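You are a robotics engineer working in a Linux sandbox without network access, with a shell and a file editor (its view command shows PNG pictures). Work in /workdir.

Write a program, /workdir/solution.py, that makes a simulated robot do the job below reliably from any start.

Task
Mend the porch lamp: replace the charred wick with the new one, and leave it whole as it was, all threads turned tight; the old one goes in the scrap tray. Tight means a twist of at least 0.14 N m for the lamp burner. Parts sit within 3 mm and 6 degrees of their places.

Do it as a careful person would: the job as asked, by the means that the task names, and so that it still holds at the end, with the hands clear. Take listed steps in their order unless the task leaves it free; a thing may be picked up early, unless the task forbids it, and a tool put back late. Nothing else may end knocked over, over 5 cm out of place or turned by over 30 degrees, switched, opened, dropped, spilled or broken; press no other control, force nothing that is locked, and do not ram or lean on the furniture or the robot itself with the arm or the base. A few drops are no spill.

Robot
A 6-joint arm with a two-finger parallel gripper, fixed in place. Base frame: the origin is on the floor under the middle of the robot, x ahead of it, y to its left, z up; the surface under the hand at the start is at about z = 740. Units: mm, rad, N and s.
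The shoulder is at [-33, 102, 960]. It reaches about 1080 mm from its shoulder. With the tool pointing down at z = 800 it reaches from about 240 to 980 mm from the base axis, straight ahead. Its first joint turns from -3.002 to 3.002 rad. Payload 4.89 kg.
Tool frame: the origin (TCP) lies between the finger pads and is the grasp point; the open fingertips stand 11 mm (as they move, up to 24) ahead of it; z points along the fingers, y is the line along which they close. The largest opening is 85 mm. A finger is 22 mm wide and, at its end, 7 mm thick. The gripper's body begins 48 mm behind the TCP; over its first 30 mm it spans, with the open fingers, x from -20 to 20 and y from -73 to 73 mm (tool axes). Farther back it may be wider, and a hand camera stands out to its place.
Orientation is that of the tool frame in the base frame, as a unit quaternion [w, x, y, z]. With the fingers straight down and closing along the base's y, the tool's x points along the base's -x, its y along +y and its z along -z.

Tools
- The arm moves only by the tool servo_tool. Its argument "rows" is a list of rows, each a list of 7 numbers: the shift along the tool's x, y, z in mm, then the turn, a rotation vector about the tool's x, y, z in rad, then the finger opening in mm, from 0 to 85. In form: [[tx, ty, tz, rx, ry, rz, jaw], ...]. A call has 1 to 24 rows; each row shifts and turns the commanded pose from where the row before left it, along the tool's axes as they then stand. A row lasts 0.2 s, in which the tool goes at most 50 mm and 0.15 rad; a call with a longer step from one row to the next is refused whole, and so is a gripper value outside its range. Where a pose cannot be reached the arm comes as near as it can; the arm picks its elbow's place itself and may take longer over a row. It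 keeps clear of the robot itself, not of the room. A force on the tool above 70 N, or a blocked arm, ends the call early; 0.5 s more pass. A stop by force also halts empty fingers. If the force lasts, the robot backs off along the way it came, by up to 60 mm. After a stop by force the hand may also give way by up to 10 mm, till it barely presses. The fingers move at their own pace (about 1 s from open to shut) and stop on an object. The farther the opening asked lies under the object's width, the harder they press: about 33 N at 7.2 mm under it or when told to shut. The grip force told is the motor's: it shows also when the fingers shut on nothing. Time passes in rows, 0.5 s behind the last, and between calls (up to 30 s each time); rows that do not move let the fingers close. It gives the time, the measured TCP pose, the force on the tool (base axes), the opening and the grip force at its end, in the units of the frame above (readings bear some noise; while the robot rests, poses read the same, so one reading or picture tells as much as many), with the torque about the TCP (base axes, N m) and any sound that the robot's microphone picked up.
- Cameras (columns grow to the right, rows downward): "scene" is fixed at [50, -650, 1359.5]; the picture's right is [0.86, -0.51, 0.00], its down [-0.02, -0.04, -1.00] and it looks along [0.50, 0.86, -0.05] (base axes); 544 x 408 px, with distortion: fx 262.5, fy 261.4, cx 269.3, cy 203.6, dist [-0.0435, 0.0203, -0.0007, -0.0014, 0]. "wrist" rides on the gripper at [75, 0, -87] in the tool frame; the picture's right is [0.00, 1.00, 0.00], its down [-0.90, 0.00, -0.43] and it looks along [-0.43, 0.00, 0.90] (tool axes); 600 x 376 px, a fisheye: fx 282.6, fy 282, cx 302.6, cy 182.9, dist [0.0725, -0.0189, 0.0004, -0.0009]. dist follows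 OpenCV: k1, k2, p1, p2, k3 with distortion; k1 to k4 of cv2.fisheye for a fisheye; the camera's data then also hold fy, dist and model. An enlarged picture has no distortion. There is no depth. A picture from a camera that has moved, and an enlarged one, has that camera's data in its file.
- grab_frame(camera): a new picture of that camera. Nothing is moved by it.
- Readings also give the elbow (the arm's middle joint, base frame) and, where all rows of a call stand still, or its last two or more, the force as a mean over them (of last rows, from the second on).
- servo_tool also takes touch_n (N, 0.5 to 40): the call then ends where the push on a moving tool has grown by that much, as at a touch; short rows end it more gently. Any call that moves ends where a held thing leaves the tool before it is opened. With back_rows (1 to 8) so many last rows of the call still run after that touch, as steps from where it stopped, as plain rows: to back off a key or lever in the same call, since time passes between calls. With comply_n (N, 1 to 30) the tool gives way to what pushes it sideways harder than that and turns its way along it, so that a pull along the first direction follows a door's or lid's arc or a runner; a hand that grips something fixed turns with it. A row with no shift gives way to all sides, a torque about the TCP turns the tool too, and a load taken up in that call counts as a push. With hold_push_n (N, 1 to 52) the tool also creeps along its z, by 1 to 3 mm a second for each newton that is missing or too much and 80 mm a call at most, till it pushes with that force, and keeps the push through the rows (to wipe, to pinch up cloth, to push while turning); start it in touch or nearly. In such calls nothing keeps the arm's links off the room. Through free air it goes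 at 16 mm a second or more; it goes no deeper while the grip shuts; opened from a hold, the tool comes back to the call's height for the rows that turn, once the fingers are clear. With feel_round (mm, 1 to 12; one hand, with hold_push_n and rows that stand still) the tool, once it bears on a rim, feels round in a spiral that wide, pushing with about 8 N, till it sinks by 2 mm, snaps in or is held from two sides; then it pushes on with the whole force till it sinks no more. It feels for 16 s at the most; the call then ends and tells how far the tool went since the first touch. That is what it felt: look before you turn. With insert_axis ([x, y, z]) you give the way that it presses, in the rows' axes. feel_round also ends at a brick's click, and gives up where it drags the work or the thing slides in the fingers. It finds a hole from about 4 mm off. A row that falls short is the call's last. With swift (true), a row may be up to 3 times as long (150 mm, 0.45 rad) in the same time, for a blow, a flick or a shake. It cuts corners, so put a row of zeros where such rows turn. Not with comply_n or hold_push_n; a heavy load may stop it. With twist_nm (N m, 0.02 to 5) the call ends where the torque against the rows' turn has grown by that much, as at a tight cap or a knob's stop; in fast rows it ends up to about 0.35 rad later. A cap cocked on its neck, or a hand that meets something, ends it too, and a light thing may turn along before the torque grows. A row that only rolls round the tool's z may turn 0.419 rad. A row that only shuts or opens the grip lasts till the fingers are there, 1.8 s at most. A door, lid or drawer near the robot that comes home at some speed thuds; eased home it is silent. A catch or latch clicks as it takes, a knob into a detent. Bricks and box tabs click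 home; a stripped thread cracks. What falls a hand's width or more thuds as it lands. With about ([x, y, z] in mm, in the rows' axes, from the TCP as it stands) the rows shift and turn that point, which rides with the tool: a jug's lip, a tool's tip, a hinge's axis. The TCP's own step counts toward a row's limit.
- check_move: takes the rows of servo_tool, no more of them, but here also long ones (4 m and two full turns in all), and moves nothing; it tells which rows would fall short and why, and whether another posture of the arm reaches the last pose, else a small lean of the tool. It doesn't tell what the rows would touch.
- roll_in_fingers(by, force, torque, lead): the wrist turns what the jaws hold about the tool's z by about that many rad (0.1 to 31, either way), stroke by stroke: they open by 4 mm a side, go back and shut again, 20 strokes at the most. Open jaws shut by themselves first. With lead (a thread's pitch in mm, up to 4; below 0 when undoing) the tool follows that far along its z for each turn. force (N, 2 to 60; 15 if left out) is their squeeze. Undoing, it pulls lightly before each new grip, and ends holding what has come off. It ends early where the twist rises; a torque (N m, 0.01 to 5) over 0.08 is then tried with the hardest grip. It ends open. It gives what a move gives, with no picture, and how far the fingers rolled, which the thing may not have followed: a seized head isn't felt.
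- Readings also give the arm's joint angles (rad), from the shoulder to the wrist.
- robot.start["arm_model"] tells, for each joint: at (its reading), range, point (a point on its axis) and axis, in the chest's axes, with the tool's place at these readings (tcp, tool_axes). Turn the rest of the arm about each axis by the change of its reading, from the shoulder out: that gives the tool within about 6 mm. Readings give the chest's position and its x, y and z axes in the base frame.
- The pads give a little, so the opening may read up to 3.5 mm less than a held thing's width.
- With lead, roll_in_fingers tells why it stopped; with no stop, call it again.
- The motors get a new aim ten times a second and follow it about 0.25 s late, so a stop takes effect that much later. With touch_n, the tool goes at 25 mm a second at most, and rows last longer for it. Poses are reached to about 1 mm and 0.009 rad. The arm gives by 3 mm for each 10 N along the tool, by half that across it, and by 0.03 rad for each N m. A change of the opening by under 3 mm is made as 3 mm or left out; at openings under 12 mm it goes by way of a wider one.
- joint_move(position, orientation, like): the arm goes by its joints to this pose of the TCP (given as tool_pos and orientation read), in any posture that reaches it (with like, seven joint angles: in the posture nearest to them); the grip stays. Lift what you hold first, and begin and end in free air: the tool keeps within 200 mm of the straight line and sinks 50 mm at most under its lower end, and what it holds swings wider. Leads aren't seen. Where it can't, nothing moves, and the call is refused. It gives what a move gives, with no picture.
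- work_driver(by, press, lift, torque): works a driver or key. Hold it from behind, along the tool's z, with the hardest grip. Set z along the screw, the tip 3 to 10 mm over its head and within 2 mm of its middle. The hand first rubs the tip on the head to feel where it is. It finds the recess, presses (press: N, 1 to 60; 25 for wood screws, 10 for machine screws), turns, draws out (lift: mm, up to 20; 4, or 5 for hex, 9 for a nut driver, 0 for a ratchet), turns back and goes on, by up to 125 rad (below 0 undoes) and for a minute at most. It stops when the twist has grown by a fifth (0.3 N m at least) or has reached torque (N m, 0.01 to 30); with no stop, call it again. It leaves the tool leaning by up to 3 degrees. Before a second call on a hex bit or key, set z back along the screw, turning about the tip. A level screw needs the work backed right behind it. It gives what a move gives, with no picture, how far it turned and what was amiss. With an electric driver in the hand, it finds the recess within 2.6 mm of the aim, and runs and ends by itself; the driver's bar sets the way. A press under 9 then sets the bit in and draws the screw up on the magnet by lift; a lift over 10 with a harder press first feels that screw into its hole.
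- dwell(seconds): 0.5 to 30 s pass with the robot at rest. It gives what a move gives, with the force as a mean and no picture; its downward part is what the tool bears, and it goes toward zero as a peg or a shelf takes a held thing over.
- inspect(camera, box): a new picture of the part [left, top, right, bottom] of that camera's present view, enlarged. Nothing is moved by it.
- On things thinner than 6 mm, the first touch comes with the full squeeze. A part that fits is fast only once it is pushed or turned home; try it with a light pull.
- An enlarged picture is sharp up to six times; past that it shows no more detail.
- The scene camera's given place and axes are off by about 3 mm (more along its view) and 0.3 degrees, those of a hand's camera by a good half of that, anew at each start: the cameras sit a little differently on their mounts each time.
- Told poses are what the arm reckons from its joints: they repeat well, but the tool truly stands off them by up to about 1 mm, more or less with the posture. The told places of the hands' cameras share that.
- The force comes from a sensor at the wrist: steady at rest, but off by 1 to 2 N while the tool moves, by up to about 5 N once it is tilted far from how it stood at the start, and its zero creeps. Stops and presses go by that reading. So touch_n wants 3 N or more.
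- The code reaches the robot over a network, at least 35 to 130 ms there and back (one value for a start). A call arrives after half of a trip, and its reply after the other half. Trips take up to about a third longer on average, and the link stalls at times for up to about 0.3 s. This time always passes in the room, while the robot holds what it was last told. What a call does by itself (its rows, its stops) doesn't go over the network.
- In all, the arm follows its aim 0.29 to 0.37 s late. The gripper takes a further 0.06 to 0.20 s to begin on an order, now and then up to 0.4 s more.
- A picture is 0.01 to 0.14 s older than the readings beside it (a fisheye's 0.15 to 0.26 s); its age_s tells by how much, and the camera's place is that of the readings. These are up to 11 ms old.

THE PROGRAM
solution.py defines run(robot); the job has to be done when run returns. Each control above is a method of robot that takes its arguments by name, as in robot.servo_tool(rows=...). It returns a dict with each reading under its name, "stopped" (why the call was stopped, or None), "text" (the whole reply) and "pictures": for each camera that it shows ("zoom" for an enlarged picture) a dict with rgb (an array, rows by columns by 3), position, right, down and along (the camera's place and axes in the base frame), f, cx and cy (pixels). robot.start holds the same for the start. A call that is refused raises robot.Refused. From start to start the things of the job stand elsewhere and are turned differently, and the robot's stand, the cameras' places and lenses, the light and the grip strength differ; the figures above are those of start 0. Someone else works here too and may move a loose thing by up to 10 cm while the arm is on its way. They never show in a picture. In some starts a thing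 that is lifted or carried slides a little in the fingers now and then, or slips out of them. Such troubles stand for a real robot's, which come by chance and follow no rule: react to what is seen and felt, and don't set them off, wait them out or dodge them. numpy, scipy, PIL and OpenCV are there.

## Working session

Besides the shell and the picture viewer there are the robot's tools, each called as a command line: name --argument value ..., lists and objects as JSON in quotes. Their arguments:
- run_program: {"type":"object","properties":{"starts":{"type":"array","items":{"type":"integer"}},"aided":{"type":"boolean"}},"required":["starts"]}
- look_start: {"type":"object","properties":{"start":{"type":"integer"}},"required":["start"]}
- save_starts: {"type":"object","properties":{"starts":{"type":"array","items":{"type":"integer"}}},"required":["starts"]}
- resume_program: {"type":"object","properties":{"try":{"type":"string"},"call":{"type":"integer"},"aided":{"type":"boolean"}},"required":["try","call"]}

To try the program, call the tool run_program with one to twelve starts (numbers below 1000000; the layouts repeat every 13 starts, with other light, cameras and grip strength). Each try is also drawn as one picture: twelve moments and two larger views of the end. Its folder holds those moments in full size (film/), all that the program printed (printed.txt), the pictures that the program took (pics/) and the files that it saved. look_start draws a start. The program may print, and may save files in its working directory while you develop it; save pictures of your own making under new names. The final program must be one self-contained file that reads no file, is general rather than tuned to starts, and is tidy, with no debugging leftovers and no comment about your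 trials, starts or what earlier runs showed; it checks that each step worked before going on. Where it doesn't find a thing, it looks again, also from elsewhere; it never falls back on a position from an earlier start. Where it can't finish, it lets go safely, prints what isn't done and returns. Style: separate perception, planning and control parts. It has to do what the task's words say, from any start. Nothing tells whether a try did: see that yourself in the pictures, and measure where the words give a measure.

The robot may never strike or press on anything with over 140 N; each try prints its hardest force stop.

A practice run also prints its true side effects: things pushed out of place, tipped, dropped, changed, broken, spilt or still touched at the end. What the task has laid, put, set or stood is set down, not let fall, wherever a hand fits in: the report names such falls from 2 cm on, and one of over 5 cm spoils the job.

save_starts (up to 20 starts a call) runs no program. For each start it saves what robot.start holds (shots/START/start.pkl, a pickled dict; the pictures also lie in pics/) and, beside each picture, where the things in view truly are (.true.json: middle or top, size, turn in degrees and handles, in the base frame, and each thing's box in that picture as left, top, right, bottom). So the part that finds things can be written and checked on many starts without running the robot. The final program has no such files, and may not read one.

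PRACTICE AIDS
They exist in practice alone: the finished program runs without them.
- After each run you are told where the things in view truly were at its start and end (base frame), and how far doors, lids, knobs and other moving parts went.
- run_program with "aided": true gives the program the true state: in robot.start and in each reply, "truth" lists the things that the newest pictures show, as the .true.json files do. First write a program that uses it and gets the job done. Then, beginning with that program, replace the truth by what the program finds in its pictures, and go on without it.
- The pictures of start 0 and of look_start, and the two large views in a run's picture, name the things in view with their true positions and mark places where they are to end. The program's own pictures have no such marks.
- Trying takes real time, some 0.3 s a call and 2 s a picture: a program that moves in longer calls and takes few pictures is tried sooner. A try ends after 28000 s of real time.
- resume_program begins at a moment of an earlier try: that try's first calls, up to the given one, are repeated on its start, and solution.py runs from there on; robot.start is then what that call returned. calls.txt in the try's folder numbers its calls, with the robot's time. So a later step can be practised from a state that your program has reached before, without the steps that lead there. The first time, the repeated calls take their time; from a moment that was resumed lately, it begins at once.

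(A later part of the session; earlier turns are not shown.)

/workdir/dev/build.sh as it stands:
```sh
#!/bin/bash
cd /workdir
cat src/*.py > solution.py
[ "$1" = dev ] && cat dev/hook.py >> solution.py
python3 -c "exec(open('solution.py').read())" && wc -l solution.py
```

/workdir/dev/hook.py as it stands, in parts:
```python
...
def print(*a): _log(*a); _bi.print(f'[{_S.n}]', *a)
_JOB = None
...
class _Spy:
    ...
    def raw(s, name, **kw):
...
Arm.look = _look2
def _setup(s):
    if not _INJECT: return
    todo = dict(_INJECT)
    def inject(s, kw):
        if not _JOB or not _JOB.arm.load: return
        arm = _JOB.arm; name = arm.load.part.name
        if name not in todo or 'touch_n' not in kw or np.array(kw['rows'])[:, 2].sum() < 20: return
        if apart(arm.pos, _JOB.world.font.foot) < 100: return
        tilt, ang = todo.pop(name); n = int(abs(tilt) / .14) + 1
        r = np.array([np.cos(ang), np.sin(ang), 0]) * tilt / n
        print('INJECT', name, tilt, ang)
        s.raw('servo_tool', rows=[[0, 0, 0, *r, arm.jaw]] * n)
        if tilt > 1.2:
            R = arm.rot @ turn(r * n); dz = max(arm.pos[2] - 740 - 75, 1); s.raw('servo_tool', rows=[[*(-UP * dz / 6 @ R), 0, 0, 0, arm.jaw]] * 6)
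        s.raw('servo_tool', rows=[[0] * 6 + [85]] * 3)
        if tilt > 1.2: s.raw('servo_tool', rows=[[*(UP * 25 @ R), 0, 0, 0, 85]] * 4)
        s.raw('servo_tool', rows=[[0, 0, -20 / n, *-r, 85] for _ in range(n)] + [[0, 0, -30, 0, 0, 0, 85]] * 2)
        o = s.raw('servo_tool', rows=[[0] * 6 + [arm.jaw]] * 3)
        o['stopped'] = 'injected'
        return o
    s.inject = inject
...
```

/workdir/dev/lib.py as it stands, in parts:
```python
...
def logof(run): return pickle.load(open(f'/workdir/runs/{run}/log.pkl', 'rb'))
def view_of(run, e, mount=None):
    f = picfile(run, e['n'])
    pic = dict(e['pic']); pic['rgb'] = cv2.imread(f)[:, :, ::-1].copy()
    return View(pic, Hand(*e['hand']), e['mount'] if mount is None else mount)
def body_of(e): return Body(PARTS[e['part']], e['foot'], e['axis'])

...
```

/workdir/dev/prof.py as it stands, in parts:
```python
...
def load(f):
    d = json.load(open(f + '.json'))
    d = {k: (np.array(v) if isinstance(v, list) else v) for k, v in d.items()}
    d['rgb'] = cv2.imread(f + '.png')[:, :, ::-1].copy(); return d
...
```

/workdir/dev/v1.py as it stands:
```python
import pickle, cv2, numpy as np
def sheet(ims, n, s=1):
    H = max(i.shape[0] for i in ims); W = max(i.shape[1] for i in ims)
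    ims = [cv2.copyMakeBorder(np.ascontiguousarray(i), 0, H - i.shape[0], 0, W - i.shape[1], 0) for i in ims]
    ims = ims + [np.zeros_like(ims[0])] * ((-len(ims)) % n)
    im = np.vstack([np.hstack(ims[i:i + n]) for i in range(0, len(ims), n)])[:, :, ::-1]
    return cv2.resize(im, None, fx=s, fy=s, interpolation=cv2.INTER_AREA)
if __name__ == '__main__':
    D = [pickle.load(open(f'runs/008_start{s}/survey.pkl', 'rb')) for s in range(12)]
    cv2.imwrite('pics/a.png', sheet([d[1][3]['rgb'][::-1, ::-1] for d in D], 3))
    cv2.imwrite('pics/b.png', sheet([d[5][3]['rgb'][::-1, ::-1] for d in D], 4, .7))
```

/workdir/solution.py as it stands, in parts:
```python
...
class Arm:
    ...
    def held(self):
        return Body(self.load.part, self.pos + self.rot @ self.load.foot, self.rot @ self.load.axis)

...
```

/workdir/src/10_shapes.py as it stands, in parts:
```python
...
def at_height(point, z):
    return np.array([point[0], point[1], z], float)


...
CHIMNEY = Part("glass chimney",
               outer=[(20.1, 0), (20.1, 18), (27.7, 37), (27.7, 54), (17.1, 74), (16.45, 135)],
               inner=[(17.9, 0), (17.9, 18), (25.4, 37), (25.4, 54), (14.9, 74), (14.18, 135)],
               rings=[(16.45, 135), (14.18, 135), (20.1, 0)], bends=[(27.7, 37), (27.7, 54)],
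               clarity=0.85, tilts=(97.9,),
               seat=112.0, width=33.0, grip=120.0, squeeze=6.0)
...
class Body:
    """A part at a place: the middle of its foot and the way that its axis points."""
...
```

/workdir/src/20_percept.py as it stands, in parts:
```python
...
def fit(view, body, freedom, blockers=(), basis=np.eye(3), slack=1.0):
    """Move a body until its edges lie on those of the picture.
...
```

```bash
cd /workdir && cat > dev/t18.py <<'EOF'
exec(open('/workdir/dev/lib.py').read())
import os
for d in sys.argv[1:]:
    run = os.path.basename(d)
    if not os.path.exists(d + '/log.pkl'): continue
    L = [e for e in logof(run) if e['fn'] == 'find_upright' and e['foot'][2] > 800]
    last = {}
    for e in L: last[e['part']] = e
    e = last['enamel shade']
    v = view_of(run, e)
    s = fit(v, body_of(e), (20, 20, .5, .1, .1, .004), [Body(CHIMNEY, at_height(e['foot'], 852))])
    T = {t['name']: t for t in e['truth'] or []}
    c = last['glass chimney']; b = last['burner']
    print(run, 'shade sup %.2f tilt %.1f' % (e['sup'], np.degrees(np.arccos(s.body.axis[2]))), 'off burner', (s.body.middle - b['foot'])[:2].round(1), 'chim sup %.2f' % c['sup'], (body_of(c).middle - b['foot'])[:2].round(1),
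          {k[-7:]: (t['tilt'], t['centre'][2]) for k, t in T.items() if 'tilt' in t and k in ('enamel shade', 'glass chimney', 'flame spreader')})
EOF
python3 dev/t18.py runs/025* runs/026* runs/027* runs/028*
```

```text
025_start107 shade sup 0.95 tilt 0.1 off burner [0.6 0.8] chim sup 0.78 [0.9 0.4] {'preader': (0, 858.0), 'chimney': (0, 920.0), 'l shade': (0, 916.0)}
025_start108 shade sup 0.94 tilt 0.1 off burner [-0.1 -0.7] chim sup 0.80 [ 0.1 -1. ] {'preader': (0, 858.0), 'chimney': (0, 920.0), 'l shade': (0, 916.0)}
025_start109 shade sup 0.95 tilt 0.2 off burner [1.5 0.5] chim sup 0.83 [0.9 0.4] {'preader': (0, 858.0), 'chimney': (0, 920.0), 'l shade': (1, 916.0)}
025_start110 shade sup 0.94 tilt 0.1 off burner [1.1 0.5] chim sup 0.86 [0.5 0.5] {'preader': (0, 858.0), 'chimney': (0, 920.0), 'l shade': (0, 916.0)}
025_start111 shade sup 0.95 tilt 0.2 off burner [-0.1  0.8] chim sup 0.81 [0.4 1.2] {'preader': (0, 858.0), 'chimney': (0, 920.0), 'l shade': (0, 916.0)}
025_start112 shade sup 0.96 tilt 0.1 off burner [0.5 0.3] chim sup 0.83 [-0.3  0.6] {'preader': (0, 858.0), 'chimney': (0, 920.0), 'l shade': (0, 916.0)}
025_start113 shade sup 0.94 tilt 0.5 off burner [-0.7 -0.3] chim sup 0.81 [0.6 0. ] {'preader': (0, 858.0), 'chimney': (0, 920.0), 'l shade': (0, 916.0)}
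025_start114 shade sup 0.94 tilt 0.1 off burner [0.4 0.4] chim sup 0.89 [ 0.6 -0. ] {'preader': (0, 858.0), 'chimney': (0, 920.0), 'l shade': (0, 916.0)}
026_start112 shade sup 0.94 tilt 0.2 off burner [ 0.9 -0.5] chim sup 0.78 [ 0.9 -0.1] {'preader': (0, 858.0), 'chimney': (0, 920.0), 'l shade': (0, 916.0)}
026_start201 shade sup 0.93 tilt 0.3 off burner [ 1.1 -0.6] chim sup 0.86 [ 1.  -0.5] {'preader': (0, 858.0), 'chimney': (0, 920.0), 'l shade': (0, 916.0)}
026_start202 shade sup 0.93 tilt 0.4 off burner [ 0.9 -0.1] chim sup 0.82 [ 0.8 -0.5] {'preader': (0, 858.0), 'chimney': (0, 920.0), 'l shade': (0, 916.0)}
026_start203 shade sup 0.96 tilt 0.8 off burner [ 1.1 -0. ] chim sup 0.85 [1.1 0.4] {'preader': (0, 858.0), 'chimney': (0, 920.0), 'l shade': (1, 916.0)}
027_start204 shade sup 0.96 tilt 0.6 off burner [0.4 0.6] chim sup 0.86 [-0.7  0.3] {'preader': (0, 858.0), 'chimney': (0, 920.0), 'l shade': (1, 916.0)}
027_start205 shade sup 0.94 tilt 0.2 off burner [-1.   0.7] chim sup 0.86 [-0.6  0.8] {'preader': (0, 858.0), 'chimney': (0, 920.0), 'l shade': (0, 916.0)}
028_start206 shade sup 0.95 tilt 0.1 off burner [-0.5  1. ] chim sup 0.86 [-0.4  0.4] {'preader': (0, 858.0), 'chimney': (0, 920.0), 'l shade': (0, 916.0)}
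028_start207 shade sup 0.92 tilt 0.1 off burner [-0.1  0.3] chim sup 0.80 [-0.1  0.3] {'preader': (0, 858.0), 'chimney': (0, 920.0), 'l shade': (0, 915.0)}
028_start208 shade sup 0.95 tilt 0.1 off burner [0.5 0.9] chim sup 0.79 [0.3 0.9] {'preader': (0, 858.0), 'chimney': (0, 920.0), 'l shade': (0, 916.0)}
028_start209 shade sup 0.92 tilt 0.2 off burner [0.3 0.2] chim sup 0.79 [-0.3  0.5] {'preader': (0, 858.0), 'chimney': (0, 920.0), 'l shade': (0, 916.0)}
028_start210 shade sup 0.95 tilt 0.3 off burner [0.7 1.7] chim sup 0.79 [0.1 1.1] {'preader': (0, 858.0), 'chimney': (0, 920.0), 'l shade': (0, 916.0)}
028_start211 shade sup 0.95 tilt 0.5 off burner [0.7 0.9] chim sup 0.78 [0.5 0.5] {'preader': (0, 858.0), 'chimney': (0, 920.0), 'l shade': (0, 916.0)}
028_start212 shade sup 0.95 tilt 0.2 off burner [0.6 0.5] chim sup 0.83 [0.5 0.2] {'preader': (0, 858.0), 'chimney': (0, 920.0), 'l shade': (0, 916.0)}
028_start213 shade sup 0.95 tilt 0.1 off burner [1.  0.4] chim sup 0.84 [1.2 0.4] {'preader': (0, 858.0), 'chimney': (0, 920.0), 'l shade': (0, 916.0)}
028_start214 shade sup 0.93 tilt 0.2 off burner [0.9 0.2] chim sup 0.91 [0.5 0.5] {'preader': (0, 858.0), 'chimney': (0, 920.0), 'l shade': (0, 916.0)}
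028_start215 shade sup 0.94 tilt 0.3 off burner [1.  0.7] chim sup 0.88 [ 1. -0.] {'preader': (0, 858.0), 'chimney': (0, 920.0), 'l shade': (0, 916.0)}
028_start216 shade sup 0.95 tilt 0.2 off burner [0.5 1.2] chim sup 0.79 [0.9 0.8] {'preader': (0, 858.0), 'chimney': (0, 920.0), 'l shade': (0, 916.0)}
028_start217 shade sup 0.93 tilt 0.2 off burner [-1.1 -0.4] chim sup 0.78 [0.1 0.7] {'preader': (0, 858.0), 'chimney': (0, 920.0), 'l shade': (0, 915.0)}
```

```bash
cd /workdir && grep -H -A1 "LOST" runs/*/printed.txt | grep -v "^--" | cut -c1-150; grep -H "SLIDE\|MOVED" runs/01[5-9]*/printed.txt runs/02*/printed.txt | cut -c1-170
```

```text
runs/025_start109/printed.txt:[350] LOST at [562.5, 351.9, 822.3] foot 741.9423088597133 dz [ -0.   0. -38.]
runs/025_start109/printed.txt-[351] Setback: the enamel shade slipped out of the fingers.
runs/025_start112/printed.txt:[148] LOST at [650.2, 554.4, 930.1] foot 870.1171986162416 dz [ -0.   0. -16.]
runs/025_start112/printed.txt-[149] Setback: the burner slipped out of the fingers.
runs/025_start112/printed.txt:[246] LOST at [699.8, 113.5, 911.9] foot 780.2085641059725 dz [  -0.    0. -105.]
runs/025_start112/printed.txt-[247] Setback: the burner slipped out of the fingers.
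runs/028_start207/printed.txt:[84] LOST at [795.9, 190.7, 923.9] foot 871.9808722058841 dz [  57. -454.   -1.]
runs/028_start207/printed.txt-[85] Setback: the flame spreader slipped out of the fingers.
runs/019_start102/printed.txt:[64] SLIDE? glass chimney tool [  0.56   0.11 123.78] moved [-0.13 -0.26  3.88] swing 0.004 sup 0.92
runs/019_start102/printed.txt:[72] SLIDE? glass chimney tool [  0.15  -0.13 128.73] moved [-0.41 -0.24  4.85] swing 0.002 sup 0.88
runs/019_start103/printed.txt:[386] SLIDE? flame spreader tool [-1.01  0.23 55.6 ] moved [0.06 0.14 3.72] swing 0.008 sup 0.91
runs/019_start103/printed.txt:[409] SLIDE? glass chimney tool [  0.46  -0.37 138.17] moved [ 0.01 -0.56 18.02] swing 0.005 sup 0.84
runs/025_start113/printed.txt:[221] MOVED lamp burner ([746.0, 308.0, 762.0], 220) [730.0, 388.0, 763.0]
runs/025_start113/printed.txt:[222] MOVED lamp burner ([730.0, 388.0, 763.0], 221) [726.0, 404.0, 762.0]
runs/025_start114/printed.txt:[190] MOVED new wick ([417.0, 811.0, 770.0], 189) [424.0, 781.0, 770.0]
runs/028_start207/printed.txt:[409] SLIDE? glass chimney tool [  0.6   -0.33 132.77] moved [-0.26 -0.57 12.54] swing 0.007 sup 0.85
```

```bash
cd /workdir && grep -H "slipped" runs/01[0-9]*/printed.txt runs/02*/printed.txt | cut -c1-130; sed -n 100,150p runs/028_start207/log.txt | cut -c1-210
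```

```text
runs/010_start2/printed.txt:Trying again: the glass chimney slipped out of the fingers.
runs/014_start2/printed.txt:[344] Setback: the enamel shade slipped out of the fingers.
runs/019_start102/printed.txt:[152] Setback: the burner slipped out of the fingers.
runs/019_start104/printed.txt:[84] Setback: the flame spreader slipped out of the fingers.
runs/021_start3/printed.txt:[48] Setback: the enamel shade slipped out of the fingers.
runs/021_start3/printed.txt:[77] Setback: the glass chimney slipped out of the fingers.
runs/021_start3/printed.txt:[104] Setback: the flame spreader slipped out of the fingers.
runs/022_start3/printed.txt:[46] Setback: the enamel shade slipped out of the fingers.
runs/022_start3/printed.txt:[75] Setback: the glass chimney slipped out of the fingers.
runs/022_start3/printed.txt:[103] Setback: the flame spreader slipped out of the fingers.
runs/022_start3/printed.txt:[178] Setback: the burner slipped out of the fingers.
runs/022_start3/printed.txt:[209] Setback: the charred wick slipped out of the fingers.
runs/023_start0/printed.txt:[73] Setback: the glass chimney slipped out of the fingers.
runs/024_start0/printed.txt:[70] Setback: the glass chimney slipped out of the fingers.
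runs/024_start0/printed.txt:[107] Setback: the flame spreader slipped out of the fingers.
runs/024_start0/printed.txt:[198] Setback: the burner slipped out of the fingers.
runs/024_start0/printed.txt:[231] Setback: the charred wick slipped out of the fingers.
runs/025_start109/printed.txt:[351] Setback: the enamel shade slipped out of the fingers.
runs/025_start112/printed.txt:[149] Setback: the burner slipped out of the fingers.
runs/025_start112/printed.txt:[247] Setback: the burner slipped out of the fingers.
runs/027_start204/printed.txt:[163] Setback: the burner slipped out of the fingers.
runs/027_start205/printed.txt:[161] Setback: the burner slipped out of the fingers.
runs/028_start207/printed.txt:[85] Setback: the flame spreader slipped out of the fingers.
    74 inspect [212, 72, 396, 256]
  * find_upright glass chimney mid [365.88 530.46 807.71] foot_z 740.2 ax [-0.001, 0.001, 1.0] sup 0.85 view 1.00 (0.2s)  TRUE [366.0, 530.0, 807.0] yaw -58.0 tilt 0
# take_off flame spreader
    75 t120 n8 d[-194.1 -143.8   -2.9] r0.20 j85  -> [594.8, 606.9, 914.0] F[-0.4, 0.3, 0.5] Mz0.0 g84.9/0.1 
    76 t121 n3 d[0. 0. 0.] r0.00 j85  -> [594.6, 607.0, 914.1] F[-0.58, 0.2, 0.23] Mz0.01 g84.9/0.0 
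    77 inspect [240, 132, 365, 257]
  * find_upright flame spreader mid [594.63 608.01 857.74] foot_z 837.7 ax [-0.0, 0.0, 1.0] sup 0.99 view 0.91 (0.0s)  TRUE [595.0, 608.0, 858.0] yaw -70.0 tilt 0
# pick flame spreader
    78 t122 n2 d[-0.5  0.9 13.2] r-0.00 j48  -> [594.0, 608.4, 900.4] F[0.0, 0.9, 0.8] Mz0.0 g48.7/0.0 
    79 t124 n3 d[-0.  -0.2 11.9] r0.00 j48 {'touch_n': 6.0} -> [594.6, 608.2, 888.7] F[-0.1, 0.1, 1.3] Mz0.02 g48.7/0.1 
    80 t125 n2 d[0. 0. 0.] r0.00 j16  -> [594.6, 608.2, 888.7] F[0.13, 0.16, 1.22] Mz0.02 g26.4/27.2 
    81 t128 n9 d[ -0.1   0.2 -35.2] r0.00 j16 {'touch_n': 9.0} -> [594.7, 608.2, 923.5] F[-0.4, 0.8, -0.5] Mz0.0 g26.4/27.6 
    82 t129 n3 d[0. 0. 0.] r0.00 j16  -> [594.7, 608.2, 923.2] F[-0.35, 0.7, -0.2] Mz0.0 g26.4/28.0 
    83 inspect [234, 148, 374, 288]
  * find_in_hand flame spreader mid [594.66 608.22 892.02] foot_z 872.0 ax [-0.01, -0.011, 1.0] sup 0.95 view 0.73 (0.0s) tool [-0.33 -0.1  51.17] moved [-0.4   0.01  0.52] swing 0.014 TRUE [595.0, 608.0, 893.0
# set_down [795.6  189.83 740.  ]
LOST at [795.9, 190.7, 923.9] foot 871.9808722058841 dz [  57. -454.   -1.]
    84 t133 n15 d[  56.6 -454.    -1.1] r0.60 j16  -> [795.9, 190.7, 923.9] F[0.2, 1.1, 0.4] Mz0.0 g16.7/0.1 stopped in row 15: the held thing left the tool; the command
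    85 t134 n2 d[0. 0. 0.] r0.00 j44  -> [795.9, 190.3, 924.2] F[-0.34, 0.52, 0.61] Mz0.01 g45.0/0.0 
Setback: the flame spreader slipped out of the fingers.
# take_off flame spreader
    86 t136 n5 d[ -0.6  -0.3 107.9] r0.00 j85  -> [795.4, 190.1, 816.0] F[-0.4, 0.2, 1.0] Mz0.01 g84.9/0.1 
    87 t137 n3 d[0. 0. 0.] r0.00 j85  -> [795.4, 190.1, 816.0] F[-0.61, 0.13, 0.69] Mz0.01 g84.9/0.0 
    88 inspect [242, 132, 367, 257]
  * find_upright flame spreader mid [784.31 180.87 760.  ] foot_z 740.0 ax [0.0, 0.0, 1.0] sup 0.10 view 1.00 (0.1s)  
  * find_fallen flame spreader mid [787.75 185.84 750.47] foot_z 743.5 ax [-0.731, 0.586, 0.35] sup 0.12 view 1.00 (0.5s)  
    89 t139 n3 d[0. 0. 0.] r0.00 j85  -> [795.4, 190.1, 816.0] F[-0.58, 0.11, 0.7] Mz0.01 g84.9/0.1 
    90 inspect [139, 30, 469, 360]
  * find_upright flame spreader mid [812.74 269.28 760.  ] foot_z 740.0 ax [0.0, -0.001, 1.0] sup 0.00 view 0.00 (0.3s)  TRUE [836.0, 98.0, 751.0] yaw -129.0 tilt 69
  * find_fallen flame spreader mid [768.13 178.7  750.35] foot_z 743.4 ax [0.649, 0.675, 0.35] sup 0.24 view 1.00 (1.4s)  TRUE [836.0, 98.0, 751.0] yaw -129.0 tilt 69
# search_table flame spreader [795.41 190.79 760.  ]
    91 t145 n18 d[ 199.9  358.7 -404.2] r-0.59 j85  -> [386.2, 372.7, 1194.4] F[-0.1, 0.4, 0.3] Mz-0.02 g84.9/0.0 
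    92 t146 n2 d[ 0.2 -1.2 -0.7] r-0.00 j85  -> [387.6, 371.6, 1194.2] F[-0.5, 0.6, 0.7] Mz-0.04 g84.9/0.1 
    93 t147 n3 d[0. 0. 0.] r0.00 j85  -> [387.6, 371.6, 1194.2] F[-0.33, 0.64, 0.93] Mz-0.01 g84.9/0.0 
    94 grab_frame 
    95 t149 n3 d[0. 0. 0.] r0.00 j85  -> [387.6, 371.6, 1194.2] F[-0.35, 0.64, 0.91] Mz-0.04 g84.9/0.0 
    96 inspect [29, 49, 119, 139]
  * find_upright flame spreader mid [812.2  117.01 760.01] foot_z 740.0 ax [0.0, -0.0, 1.0] sup 0.32 view 1.00 (0.3s)  TRUE [836.0, 98.0, 751.0] yaw -129.0 tilt 69
  * find_fallen flame spreader mid [839.38  98.1  749.28] foot_z 742.2 ax [-0.396, 0.848, 0.354] sup 0.78 view 1.00 (1.6s)  TRUE [836.0, 98.0, 751.0] yaw -129.0 tilt 69
    97 t156 n20 d[-194.3 -448.6  409. ] r0.71 j85  -> [838.4, 97.7, 810.0] F[-1.2, 0.4, 0.1] Mz0.01 g84.9/0.0 
    98 t157 n2 d[-1.   0.3 -2. ] r0.00 j85  -> [839.6, 99.0, 812.5] F[-0.5, 0.7, 0.1] Mz0.0 g84.9/0.0 
    99 t158 n2 d[ 0.1 -0.3  6.1] r0.00 j85  -> [839.2, 97.9, 805.9] F[-0.2, 0.2, 1.1] Mz0.01 g84.9/0.0 
   100 t160 n3 d[0. 0. 0.] r0.00 j85  -> [839.3, 98.0, 806.1] F[-0.23, 0.5, 1.06] Mz0.0 g84.9/0.1 
   101 inspect [242, 131, 366, 256]
  * find_upright flame spreader mid [820.48 100.96 760.03] foot_z 740.0 ax [-0.0, 0.001, 1.0] sup 0.23 view 1.00 (0.1s)  TRUE [836.0, 98.0, 751.0] yaw -129.0 tilt 69
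  * find_fallen flame spreader mid [836.54  98.22 749.89] foot_z 742.8 ax [-0.387, 0.851, 0.354] sup 0.82 view 1.00 (0.5s)  TRUE [836.0, 98.0, 751.0] yaw -129.0 tilt 69
# take_off burner
   102 t162 n5 d[ -0.1  -0.1 -78.1] r0.00 j85  -> [838.4, 97.9, 884.5] F[0.1, 0.2, 0.7] Mz0.0 g84.9/0.1 
   103 t166 n18 d[-10.8 553.2 -15.5] r-0.72 j85  -> [594.7, 608.3, 900.5] F[-0.3, 0.4, 0.6] Mz-0.01 g84.9/0.1 
   104 t167 n2 d[ 0.3 -0.2  1.5] r-0.00 j85  -> [595.2, 608.1, 898.6] F[-0.5, 0.5, 0.0] Mz0.01 g84.9/0.2 
   105 t169 n3 d[0. 0. 0.] r0.00 j85  -> [595.2, 608.0, 898.6] F[-0.5, 0.37, 0.28] Mz0.01 g84.9/0.0 
```

```bash
cd /workdir && python3 - <<'EOF'
p='dev/hook.py'; s=open(p).read()
s=s.replace('''def _setup(s):
    if not _INJECT: return
''','''_FLY = {}
def _setup_fly(s):
    todo = {k: list(v) for k, v in _FLY.items()}
    def inject(s, kw):
        if not _JOB or not _JOB.arm.load: return
        arm = _JOB.arm; name = arm.load.part.name; rows = np.array(kw['rows'])
        if not todo.get(name) or len(kw) > 1 or np.linalg.norm(rows[:, :2].sum(0)) < 150: return
        f = todo[name].pop(0)
        if f is None: return
        k = max(0, int(f * len(rows)) - 1); rows = rows[:k + 4]; rows[k:, 6] = arm.load.part.width + 15
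        print('FLY', name, f, 'foot', arm.held.lowest)
        s.raw('servo_tool', rows=rows.tolist())
        o = s.raw('servo_tool', rows=[[0] * 6 + [arm.jaw]] * 3)
        o['stopped'] = 'injected'
        return o
    s.inject = inject
def _setup(s):
    if _FLY: return _setup_fly(s)
    if not _INJECT: return
''')
open(p,'w').write(s)
EOF
sh dev/build.sh dev && cat >> solution.py <<'EOF'
_FLY.update({'enamel shade': [.6], 'glass chimney': [.6], 'new wick': [.3], 'charred wick': [.5]})
EOF
```

```text
1669 solution.py
```

run_program --starts '[218,219,220]' --aided true

```text
start 218: the program ran to its end; ended at 771 s after 457 calls; force stops 0; side effects: none; picture: runs/029_start218/film.png
truly, at the start (base frame, mm): lamp font middle [615.0, 607.0, 798.0], turned -25.0 degrees; new wick middle [417.0, 811.0, 770.0], turned 22.0 degrees; glass chimney middle [615.0, 607.0, 920.0], turned -25.0 degrees; enamel shade middle [615.0, 607.0, 916.0], turned -25.0 degrees; lamp burner middle [615.0, 607.0, 841.0], turned -25.0 degrees; scrap tray inside top [822.0, 383.0, 744.0], turned -46.0 degrees
truly, at the end (base frame, mm): lamp font middle [615.0, 607.0, 798.0], turned -26.0 degrees; flame spreader middle [614.0, 606.0, 858.0], turned -25.0 degrees; glass chimney middle [616.0, 607.0, 920.0], turned 86.0 degrees; enamel shade middle [616.0, 608.0, 916.0], turned -149.0 degrees; lamp burner middle [615.0, 607.0, 841.0], turned -45.0 degrees; charred wick middle [826.0, 384.0, 765.0], turned -15.0 degrees; scrap tray inside top [822.0, 383.0, 744.0], turned -46.0 degrees
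[37] FLY enamel shade 0.6 foot 997.3125546745221
[40] Setback: the enamel shade slipped out of the fingers.
[59] FLY glass chimney 0.6 foot 887.6054877374615
[62] Setback: the glass chimney slipped out of the fingers.
[177] FLY charred wick 0.5 foot 865.9088678368375
[180] Setback: the charred wick slipped out of the fingers.
[229] FLY new wick 0.3 foot 865.7102608825106
[232] Setback: the new wick slipped out of the fingers.
[433] SLIDE? enamel shade tool [-2.37  0.23 54.11] moved [ 0.1  -2.4   0.46] swing 0.059 sup 0.91
[457] The lamp is mended.

start 219: the program ran to its end; ended at 983 s after 538 calls; force stops 0; side effects: none; picture: runs/029_start219/film.png
truly, at the start (base frame, mm): lamp font middle [460.0, 626.0, 798.0], turned -49.0 degrees; new wick middle [346.0, 661.0, 770.0], turned -174.0 degrees; glass chimney middle [460.0, 626.0, 920.0], turned -49.0 degrees; enamel shade middle [460.0, 626.0, 916.0], turned -49.0 degrees; lamp burner middle [460.0, 626.0, 841.0], turned -49.0 degrees; scrap tray inside top [741.0, 345.0, 744.0], turned -77.0 degrees
truly, at the end (base frame, mm): lamp font middle [460.0, 626.0, 798.0], turned -49.0 degrees; flame spreader middle [460.0, 625.0, 858.0], turned -48.0 degrees; glass chimney middle [460.0, 626.0, 920.0], turned 27.0 degrees; enamel shade middle [460.0, 626.0, 916.0], turned -71.0 degrees; lamp burner middle [460.0, 626.0, 841.0], turned -70.0 degrees; charred wick middle [744.0, 347.0, 755.0], turned -63.0 degrees; scrap tray inside top [741.0, 345.0, 744.0], turned -77.0 degrees
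truly, parts that move: cake box left back ear turns from 90 (shut) to 0 (open) degrees: 0 at the start, 0 to 0 on the way, 0 at the end
[37] FLY enamel shade 0.6 foot 997.0836054141032
[40] Setback: the enamel shade slipped out of the fingers.
[59] FLY glass chimney 0.6 foot 888.7687205849408
[62] Setback: the glass chimney slipped out of the fingers.
[171] FLY charred wick 0.5 foot 865.2888007296373
[174] Setback: the charred wick slipped out of the fingers.
[217] SLIDE? charred wick tool [24.71  0.52 15.2 ] moved [0.02 0.5  0.68] swing 0.003 sup 0.58
[224] SLIDE? charred wick tool [24.45  0.46 15.2 ] moved [-0.23  0.46  0.45] swing 0.004 sup 0.59
[246] FLY new wick 0.3 foot 865.9861846931356
[249] Setback: the new wick slipped out of the fingers.
[270] SLIDE? new wick tool [25.78  0.31 15.36] moved [0.69 0.4  0.99] swing 0.002 sup 0.63
[275] SLIDE? new wick tool [25.86  0.05 15.4 ] moved [0.7  0.05 1.1 ] swing 0.004 sup 0.67
[538] The lamp is mended.

start 220: the program ran to its end; ended at 1425 s after 819 calls; force stops 0; side effects: none; picture: runs/029_start220/film.png
truly, at the start (base frame, mm): lamp font middle [595.0, 608.0, 798.0], turned -70.0 degrees; new wick middle [265.0, 759.0, 751.0], turned -40.0 degrees; glass chimney middle [595.0, 608.0, 920.0], turned -70.0 degrees; enamel shade middle [595.0, 608.0, 916.0], turned -70.0 degrees; lamp burner middle [595.0, 608.0, 841.0], turned -70.0 degrees; scrap tray inside top [730.0, 409.0, 744.0], turned -34.0 degrees
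truly, at the end (base frame, mm): lamp font middle [595.0, 608.0, 798.0], turned -71.0 degrees; new wick middle [595.0, 608.0, 839.0], turned -65.0 degrees; flame spreader middle [905.0, 91.0, 750.0], turned -98.0 degrees; glass chimney middle [557.0, 475.0, 807.0], turned -69.0 degrees; enamel shade middle [461.0, 537.0, 764.0], turned -71.0 degrees; lamp burner middle [595.0, 608.0, 841.0], turned -91.0 degrees; charred wick middle [733.0, 411.0, 765.0], turned -143.0 degrees; scrap tray inside top [730.0, 409.0, 744.0], turned -34.0 degrees
[37] FLY enamel shade 0.6 foot 996.9770229506114
[40] Setback: the enamel shade slipped out of the fingers.
[53] FLY glass chimney 0.6 foot 888.1727431773814
[56] Setback: the glass chimney slipped out of the fingers.
[163] FLY charred wick 0.5 foot 885.7184605979559
[166] Setback: the charred wick slipped out of the fingers.
[222] FLY new wick 0.3 foot 779.7692572978023
[225] Setback: the new wick slipped out of the fingers.
[377] MOVED flame spreader ([795.0, 188.0, 760.0], 376) [905.0, 91.0, 750.0]
[451] Setback: the flame spreader was not found.
[524] Setback: the flame spreader was not found.
[596] Setback: the flame spreader was not found.
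[672] Setback: the flame spreader was not found.
[745] Setback: the flame spreader was not found.
[818] Setback: the flame spreader was not found.
[819] Not done: fit the flame spreader; fit the glass chimney; fit the enamel shade.
```

```bash
cd /workdir && awk '/^ +376 /,/^ +452 /' runs/029_start220/log.txt | grep -v "^ *[0-9]* t[0-9]" | cut -c1-200 | head -70; grep -n "TRUE" runs/029_start220/log.txt | grep spreader | cut -c1-30,120-220 | head -8
```

```text
MOVED flame spreader ([795.0, 188.0, 760.0], 376) [905.0, 91.0, 750.0]
   379 inspect [238, 129, 366, 257]
  * find_upright flame spreader mid [776.35 187.66 760.  ] foot_z 740.0 ax [-0.0, -0.0, 1.0] sup 0.10 view 1.00 (0.1s)  TRUE [905.0, 91.0, 750.0] yaw -98.0 tilt 68
  * find_fallen flame spreader mid [777.25 168.05 750.64] foot_z 743.7 ax [0.659, 0.668, 0.346] sup 0.21 view 0.88 (0.6s)  TRUE [905.0, 91.0, 750.0] yaw -98.0 tilt 68
   381 inspect [137, 28, 467, 358]
  * find_upright flame spreader mid [812.51 265.05 764.  ] foot_z 744.0 ax [0.0, 0.0, 1.0] sup 0.00 view 0.00 (0.3s)  TRUE [905.0, 91.0, 750.0] yaw -98.0 tilt 68
  * find_fallen flame spreader mid [769.   176.31 750.69] foot_z 743.7 ax [0.654, 0.672, 0.347] sup 0.34 view 1.00 (1.6s)  TRUE [905.0, 91.0, 750.0] yaw -98.0 tilt 68
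# search_table flame spreader [794.51 187.05 759.63]
   385 grab_frame 
   387 inspect [38, 17, 128, 107]
  * find_upright flame spreader mid [719.44 106.59 760.  ] foot_z 740.0 ax [0.0, -0.0, 1.0] sup 0.22 view 1.00 (0.2s)  TRUE [905.0, 91.0, 750.0] yaw -98.0 tilt 68
  * find_fallen flame spreader mid [747.97  98.71 750.5 ] foot_z 743.5 ax [0.753, 0.557, 0.349] sup 0.33 view 1.00 (2.0s)  TRUE [905.0, 91.0, 750.0] yaw -98.0 tilt 68
   389 inspect [258, 87, 348, 177]
  * find_upright flame spreader mid [522.97 525.44 769.  ] foot_z 749.0 ax [-0.0, 0.0, 1.0] sup 0.15 view 1.00 (0.2s)  TRUE [905.0, 91.0, 750.0] yaw -98.0 tilt 68
  * find_fallen flame spreader mid [512.09 527.17 750.5 ] foot_z 743.5 ax [0.938, -0.006, 0.348] sup 0.26 view 0.72 (1.9s)  TRUE [905.0, 91.0, 750.0] yaw -98.0 tilt 68
   391 inspect [404, 117, 494, 207]
  * find_upright flame spreader mid [318.08 821.38 769.  ] foot_z 749.0 ax [0.0, -0.0, 1.0] sup 0.14 view 1.00 (0.1s)  TRUE [905.0, 91.0, 750.0] yaw -98.0 tilt 68
  * find_fallen flame spreader mid [319.95 829.   750.44] foot_z 743.4 ax [0.127, -0.928, 0.351] sup 0.25 view 1.00 (1.7s)  TRUE [905.0, 91.0, 750.0] yaw -98.0 tilt 68
   393 inspect [459, 0, 549, 90]
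  * find_upright flame spreader mid [104.01 607.01 763.99] foot_z 744.0 ax [-0.0, -0.0, 1.0] sup 0.35 view 1.00 (0.2s)  TRUE [905.0, 91.0, 750.0] yaw -98.0 tilt 68
  * find_fallen flame spreader mid [ 87.03 630.42 750.45] foot_z 743.5 ax [0.456, -0.818, 0.35] sup 0.48 view 1.00 (1.8s)  TRUE [905.0, 91.0, 750.0] yaw -98.0 tilt 68
   395 inspect [415, 122, 505, 212]
  * find_upright flame spreader mid [285.   849.34 769.  ] foot_z 749.0 ax [0.0, -0.0, 1.0] sup 0.22 view 1.00 (0.1s)  TRUE [905.0, 91.0, 750.0] yaw -98.0 tilt 68
  * find_fallen flame spreader mid [310.36 871.09 750.52] foot_z 743.5 ax [0.485, -0.802, 0.349] sup 0.27 view 1.00 (1.6s)  TRUE [905.0, 91.0, 750.0] yaw -98.0 tilt 68
   397 inspect [422, 114, 512, 204]
  * find_upright flame spreader mid [282.92 857.95 760.  ] foot_z 740.0 ax [0.0, -0.0, 1.0] sup 0.23 view 1.00 (0.1s)  TRUE [905.0, 91.0, 750.0] yaw -98.0 tilt 68
  * find_fallen flame spreader mid [309.19 870.34 750.53] foot_z 743.5 ax [0.555, -0.755, 0.349] sup 0.25 view 1.00 (1.6s)  TRUE [905.0, 91.0, 750.0] yaw -98.0 tilt 68
   399 inspect [152, 104, 242, 194]
  * find_upright flame spreader mid [734.5  411.66 764.  ] foot_z 744.0 ax [-0.0, 0.0, 1.0] sup 0.32 view 0.64 (0.1s)  TRUE [905.0, 91.0, 750.0] yaw -98.0 tilt 68
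  * find_fallen flame spreader mid [761.06 426.83 750.54] foot_z 743.6 ax [-0.556, -0.755, 0.349] sup 0.31 view 0.72 (1.0s)  TRUE [905.0, 91.0, 750.0] yaw -98.0 tilt 68
   403 grab_frame 
   405 inspect [0, 0, 90, 90]
  * find_upright flame spreader mid [786.88 162.5  760.  ] foot_z 740.0 ax [0.0, 0.0, 1.0] sup 0.15 view 1.00 (0.2s)  
  * find_fallen flame spreader mid [802.34 134.9  750.4 ] foot_z 743.4 ax [0.625, 0.697, 0.352] sup 0.32 view 1.00 (1.7s)  
   407 inspect [85, 81, 175, 171]
  * find_upright flame spreader mid [626.67 548.08 769.  ] foot_z 749.0 ax [0.0, -0.0, 1.0] sup 0.15 view 1.00 (0.2s)  
  * find_fallen flame spreader mid [643.6  515.95 753.38] foot_z 753.4 ax [-0.697, 0.718, -0.0] sup 0.20 view 0.39 (1.6s)  
   409 inspect [117, 64, 207, 154]
  * find_upright flame spreader mid [557.88 516.95 769.01] foot_z 749.0 ax [-0.0, -0.0, 1.0] sup 0.17 view 0.92 (0.1s)  
  * find_fallen flame spreader mid [503.98 541.69 753.4 ] foot_z 753.4 ax [-0.999, 0.032, -0.0] sup 0.28 view 0.68 (1.9s)  
   411 inspect [245, 131, 335, 221]
  * find_upright flame spreader mid [366.54 770.97 760.  ] foot_z 740.0 ax [-0.0, -0.0, 1.0] sup 0.18 view 1.00 (0.1s)  
  * find_fallen flame spreader mid [360.06 787.98 750.49] foot_z 743.5 ax [-0.726, 0.592, 0.349] sup 0.26 view 1.00 (1.8s)  
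   413 inspect [241, 139, 331, 229]
  * find_upright flame spreader mid [356.59 790.09 769.  ] foot_z 749.0 ax [0.0, -0.0, 1.0] sup 0.13 view 1.00 (0.1s)  
  * find_fallen flame spreader mid [360.07 787.84 750.5 ] foot_z 743.5 ax [-0.724, 0.595, 0.348] sup 0.30 view 1.00 (1.6s)  
   415 inspect [272, 122, 362, 212]
  * find_upright flame spreader mid [264.65 792.33 764.  ] foot_z 744.0 ax [-0.0, -0.0, 1.0] sup 0.18 view 1.00 (0.1s)  
  * find_fallen flame spreader mid [314.27 773.37 750.5 ] foot_z 743.5 ax [0.494, -0.796, 0.35] sup 0.23 view 1.00 (1.7s)  
   417 inspect [29, 54, 119, 144]
  * find_upright flame spreader mid [738.88 410.69 759.99] foot_z 740.0 ax [0.0, 0.0, 1.0] sup 0.56 view 0.50 (0.3s)  
  * find_fallen flame spreader mid [741.98 409.29 750.47] foot_z 743.5 ax [-0.935, -0.06, 0.35] sup 0.58 view 0.69 (1.2s)  
   420 grab_frame 
   422 inspect [46, 43, 136, 133]
  * find_upright flame spreader mid [718.46 114.75 769.01] foot_z 749.0 ax [-0.0, 0.0, 1.0] sup 0.32 view 1.00 (0.1s)  TRUE [905.0, 91.0, 750.0] yaw -98.0 tilt 68
  * find_fallen flame spreader mid [739.25  94.94 750.46] foot_z 743.5 ax [-0.791, 0.502, 0.349] sup 0.29 view 1.00 (1.7s)  TRUE [905.0, 91.0, 750.0] yaw -98.0 tilt 68
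   424 inspect [260, 127, 350, 217]
  * find_upright flame spreader mid [526.39 544.44 764.  ] foot_z 744.0 ax [-0.0, -0.0, 1.0] sup 0.13 view 1.00 (0.1s)  TRUE [905.0, 91.0, 750.0] yaw -98.0 tilt 68
  * find_fallen flame spreader mid [532.18 575.16 750.41] foot_z 743.4 ax [0.891, 0.285, 0.353] sup 0.23 view 0.99 (1.8s)  TRUE [905.0, 91.0, 750.0] yaw -98.0 tilt 68
   426 inspect [384, 170, 474, 260]
  * find_upright flame spreader mid [359.82 800.08 760.  ] foot_z 740.0 ax [0.0, -0.0, 1.0] sup 0.15 view 1.00 (0.1s)  TRUE [905.0, 91.0, 750.0] yaw -98.0 tilt 68
  * find_fallen flame spreader mid [381.78 831.26 753.41] foot_z 753.4 ax [-0.613, -0.79, -0.0] sup 0.32 view 0.42 (1.6s)  TRUE [905.0, 91.0, 750.0] yaw -98.0 tilt 68
   428 inspect [409, 160, 499, 250]
  * find_upright flame spreader mid [316.71 828.71 760.  ] foot_z 740.0 ax [0.0, -0.0, 1.0] sup 0.20 view 1.00 (0.1s)  TRUE [905.0, 91.0, 750.0] yaw -98.0 tilt 68
  * find_fallen flame spreader mid [321.6  834.05 753.33] foot_z 753.3 ax [-0.5, -0.866, 0.002] sup 0.25 view 1.00 (1.7s)  TRUE [905.0, 91.0, 750.0] yaw -98.0 tilt 68
   430 inspect [449, 28, 539, 118]
  * find_upright flame spreader mid [107.77 608.36 769.  ] foot_z 749.0 ax [0.0, 0.0, 1.0] sup 0.40 view 1.00 (0.2s)  TRUE [905.0, 91.0, 750.0] yaw -98.0 tilt 68
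  * find_fallen flame spreader mid [ 88.16 633.05 750.43] foot_z 743.5 ax [0.493, -0.797, 0.349] sup 0.46 view 1.00 (1.9s)  TRUE [905.0, 91.0, 750.0] yaw -98.0 tilt 68
   432 inspect [427, 156, 517, 246]
  * find_upright flame spreader mid [286.62 861.59 760.  ] foot_z 740.0 ax [-0.0, 0.0, 1.0] sup 0.21 view 1.00 (0.1s)  TRUE [905.0, 91.0, 750.0] yaw -98.0 tilt 68
102:  * find_upright flame sprs)  TRUE [595.0, 608.0, 858.0] yaw -70.0 tilt 0
110:  * find_in_hand flame spr(0.0s) tool [-0.54  0.78 51.48] moved [-0.38  0.7   0.19] swing 0.032 TRUE [595.0, 608.0, 894.0] yaw 
117:  * find_in_hand flame spr.0s) tool [-0.77  0.75 51.6 ] moved [-0.23 -0.03  0.02] swing 0.000 TRUE [795.0, 187.0, 810.0] yaw -1
127:  * find_upright flame spr0.1s)  TRUE [795.0, 188.0, 760.0] yaw -104.0 tilt 0
522:  * find_upright flame spr1s)  TRUE [905.0, 91.0, 750.0] yaw -98.0 tilt 68
523:  * find_fallen flame spre(0.6s)  TRUE [905.0, 91.0, 750.0] yaw -98.0 tilt 68
526:  * find_upright flame spr)  TRUE [905.0, 91.0, 750.0] yaw -98.0 tilt 68
527:  * find_fallen flame spre(1.6s)  TRUE [905.0, 91.0, 750.0] yaw -98.0 tilt 68
```

```bash
cd /workdir && cat dev/t14.py; awk '/^ +370 /,/^ +382 /' runs/029_start220/log.txt | cut -c1-200
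```

```text
exec(open('/workdir/dev/lib.py').read())
np.set_printoptions(precision=0, suppress=True, linewidth=200)
run=sys.argv[1]; ims=[]
for n in map(int,sys.argv[2:]):
    e=[e for e in logof(run) if e['n']==n and e['fn']=='look'][0]; v=view_of(run,e)
    B=[Body(PARTS[a],b,c) for a,b,c in e['bodies']]
    tm=TableMap(v,B[0].foot,650,[b for b in B if b.part is not SPREADER])
    im=np.clip(v.colours(tm.points),0,255).astype(np.uint8).copy(); im[~tm.seen]//=3
    m=im//2; m[tm.odd]=(255,0,0); m[tm.pale]=(0,200,255)
    ims+= [im[30:440,30:440][::-1,::-1].copy(),m[30:440,30:440][::-1,::-1].copy()]
    for p in (SPREADER,BURNER,CHIMNEY,NEW_WICK): print(n,p.name,np.array(tm.part_leads(p)).round().tolist())
cv2.imwrite('pics/a.png',sheet(ims,2,1.5))
   370 t668 n1 d[0. 0. 0.] r0.04 j36  -> [594.7, 607.4, 860.9] F[0.4, 0.2, 0.0] Mz0.26 g46.8/36.5 
   371 t669 n1 d[0. 0. 0.] r0.04 j36  -> [594.7, 607.4, 860.9] F[0.9, 0.3, -0.1] Mz0.25 g46.8/36.6 
   372 t670 n1 d[0. 0. 0.] r0.04 j36  -> [594.6, 607.4, 860.9] F[0.3, -0.1, -0.2] Mz0.72 g46.8/36.9 
   373 t672 n2 d[0. 0. 0.] r0.00 j64  -> [594.6, 607.4, 860.9] F[0.38, 0.29, -0.32] Mz0.01 g64.0/0.1 
# put_on flame spreader
   374 t673 n4 d[  0.1  -0.  -42.5] r0.00 j64  -> [594.5, 607.4, 903.6] F[0.5, 0.7, -0.5] Mz-0.01 g64.0/0.0 
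   375 t677 n15 d[-161.2 -434.8    0.1] r-0.30 j85  -> [798.1, 189.2, 904.2] F[0.5, 0.6, -0.6] Mz0.01 g85.3/0.0 
   376 t678 n2 d[ 4.  -1.2  0.9] r0.01 j85  -> [794.9, 187.0, 903.4] F[0.5, 0.7, -0.2] Mz0.0 g85.3/0.1 
MOVED flame spreader ([795.0, 188.0, 760.0], 376) [905.0, 91.0, 750.0]
   377 t680 n6 d[ 0.1  0.  87.7] r0.00 j85  -> [795.1, 186.9, 815.7] F[0.1, 0.1, 0.1] Mz0.02 g85.3/0.0 
   378 t682 n3 d[0. 0. 0.] r0.00 j85  -> [795.1, 186.9, 815.9] F[0.15, 0.08, 0.14] Mz0.0 g85.3/0.0 
   379 inspect [238, 129, 366, 257]
  * find_upright flame spreader mid [776.35 187.66 760.  ] foot_z 740.0 ax [-0.0, -0.0, 1.0] sup 0.10 view 1.00 (0.1s)  TRUE [905.0, 91.0, 750.0] yaw -98.0 tilt 68
  * find_fallen flame spreader mid [777.25 168.05 750.64] foot_z 743.7 ax [0.659, 0.668, 0.346] sup 0.21 view 0.88 (0.6s)  TRUE [905.0, 91.0, 750.0] yaw -98.0 tilt 68
   380 t684 n3 d[0. 0. 0.] r0.00 j85  -> [795.1, 186.9, 815.9] F[0.11, 0.07, 0.1] Mz0.02 g85.3/0.1 
   381 inspect [137, 28, 467, 358]
  * find_upright flame spreader mid [812.51 265.05 764.  ] foot_z 744.0 ax [0.0, 0.0, 1.0] sup 0.00 view 0.00 (0.3s)  TRUE [905.0, 91.0, 750.0] yaw -98.0 tilt 68
  * find_fallen flame spreader mid [769.   176.31 750.69] foot_z 743.7 ax [0.654, 0.672, 0.347] sup 0.34 view 1.00 (1.6s)  TRUE [905.0, 91.0, 750.0] yaw -98.0 tilt 68
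# search_table flame spreader [794.51 187.05 759.63]
   382 t690 n18 d[ 198.   360.5 -404.3] r-0.59 j85  -> [385.7, 371.9, 1193.7] F[0.8, 0.2, -0.3] Mz0.02 g85.3/0.1 
```

```bash
cd /workdir && grep -n grab_frame runs/029_start220/log.txt | sed -n 1,12p; sed -i 's/ims+= .*/ims+= [im[::-1,::-1].copy(),m[::-1,::-1].copy()]/; s/sheet(ims,2,1.5)/sheet(ims,4,1)/' dev/t14.py; python3 dev/t14.py 029_start220 385 420 438 2>&1 | grep -i "spreader\|error"
```

```text
3:     3 grab_frame 
24:    18 grab_frame 
28:    21 grab_frame 
32:    24 grab_frame 
238:   175 grab_frame 
249:   183 grab_frame 
268:   197 grab_frame 
288:   211 grab_frame 
338:   239 grab_frame 
532:   385 grab_frame 
564:   403 grab_frame 
595:   420 grab_frame 
385 flame spreader [[-37.0, 781.0, 740.0], [43.0, 709.0, 740.0], [61.0, 671.0, 740.0], [93.0, 622.0, 740.0], [157.0, 1226.0, 740.0], [198.0, 1244.0, 740.0], [228.0, 896.0, 740.0], [263.0, 1186.0, 740.0], [277.0, 849.0, 740.0], [300.0, 861.0, 740.0], [307.0, 1185.0, 740.0], [320.0, 826.0, 740.0], [403.0, 554.0, 740.0], [416.0, 579.0, 740.0], [530.0, 535.0, 740.0], [734.0, 96.0, 740.0], [1232.0, 485.0, 740.0]]
420 flame spreader [[-37.0, 781.0, 740.0], [61.0, 672.0, 740.0], [94.0, 623.0, 740.0], [175.0, 1239.0, 740.0], [227.0, 900.0, 740.0], [276.0, 852.0, 740.0], [318.0, 827.0, 740.0], [378.0, 809.0, 740.0], [466.0, 546.0, 740.0], [527.0, 540.0, 740.0], [736.0, 96.0, 740.0]]
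IndexError: list index out of range
```

```bash
cd /workdir && python3 dev/t14.py 029_start220 385 420 >/dev/null; awk '/^ +383 /,/^ +460 /' runs/029_start220/log.txt | grep "grab_frame\|^#\|Setback" 
```

```text
   385 grab_frame 
   403 grab_frame 
   420 grab_frame 
   437 grab_frame 
Setback: the flame spreader was not found.
# put_on flame spreader
# search_table flame spreader [794.51 187.05 759.63]
   459 grab_frame 
```

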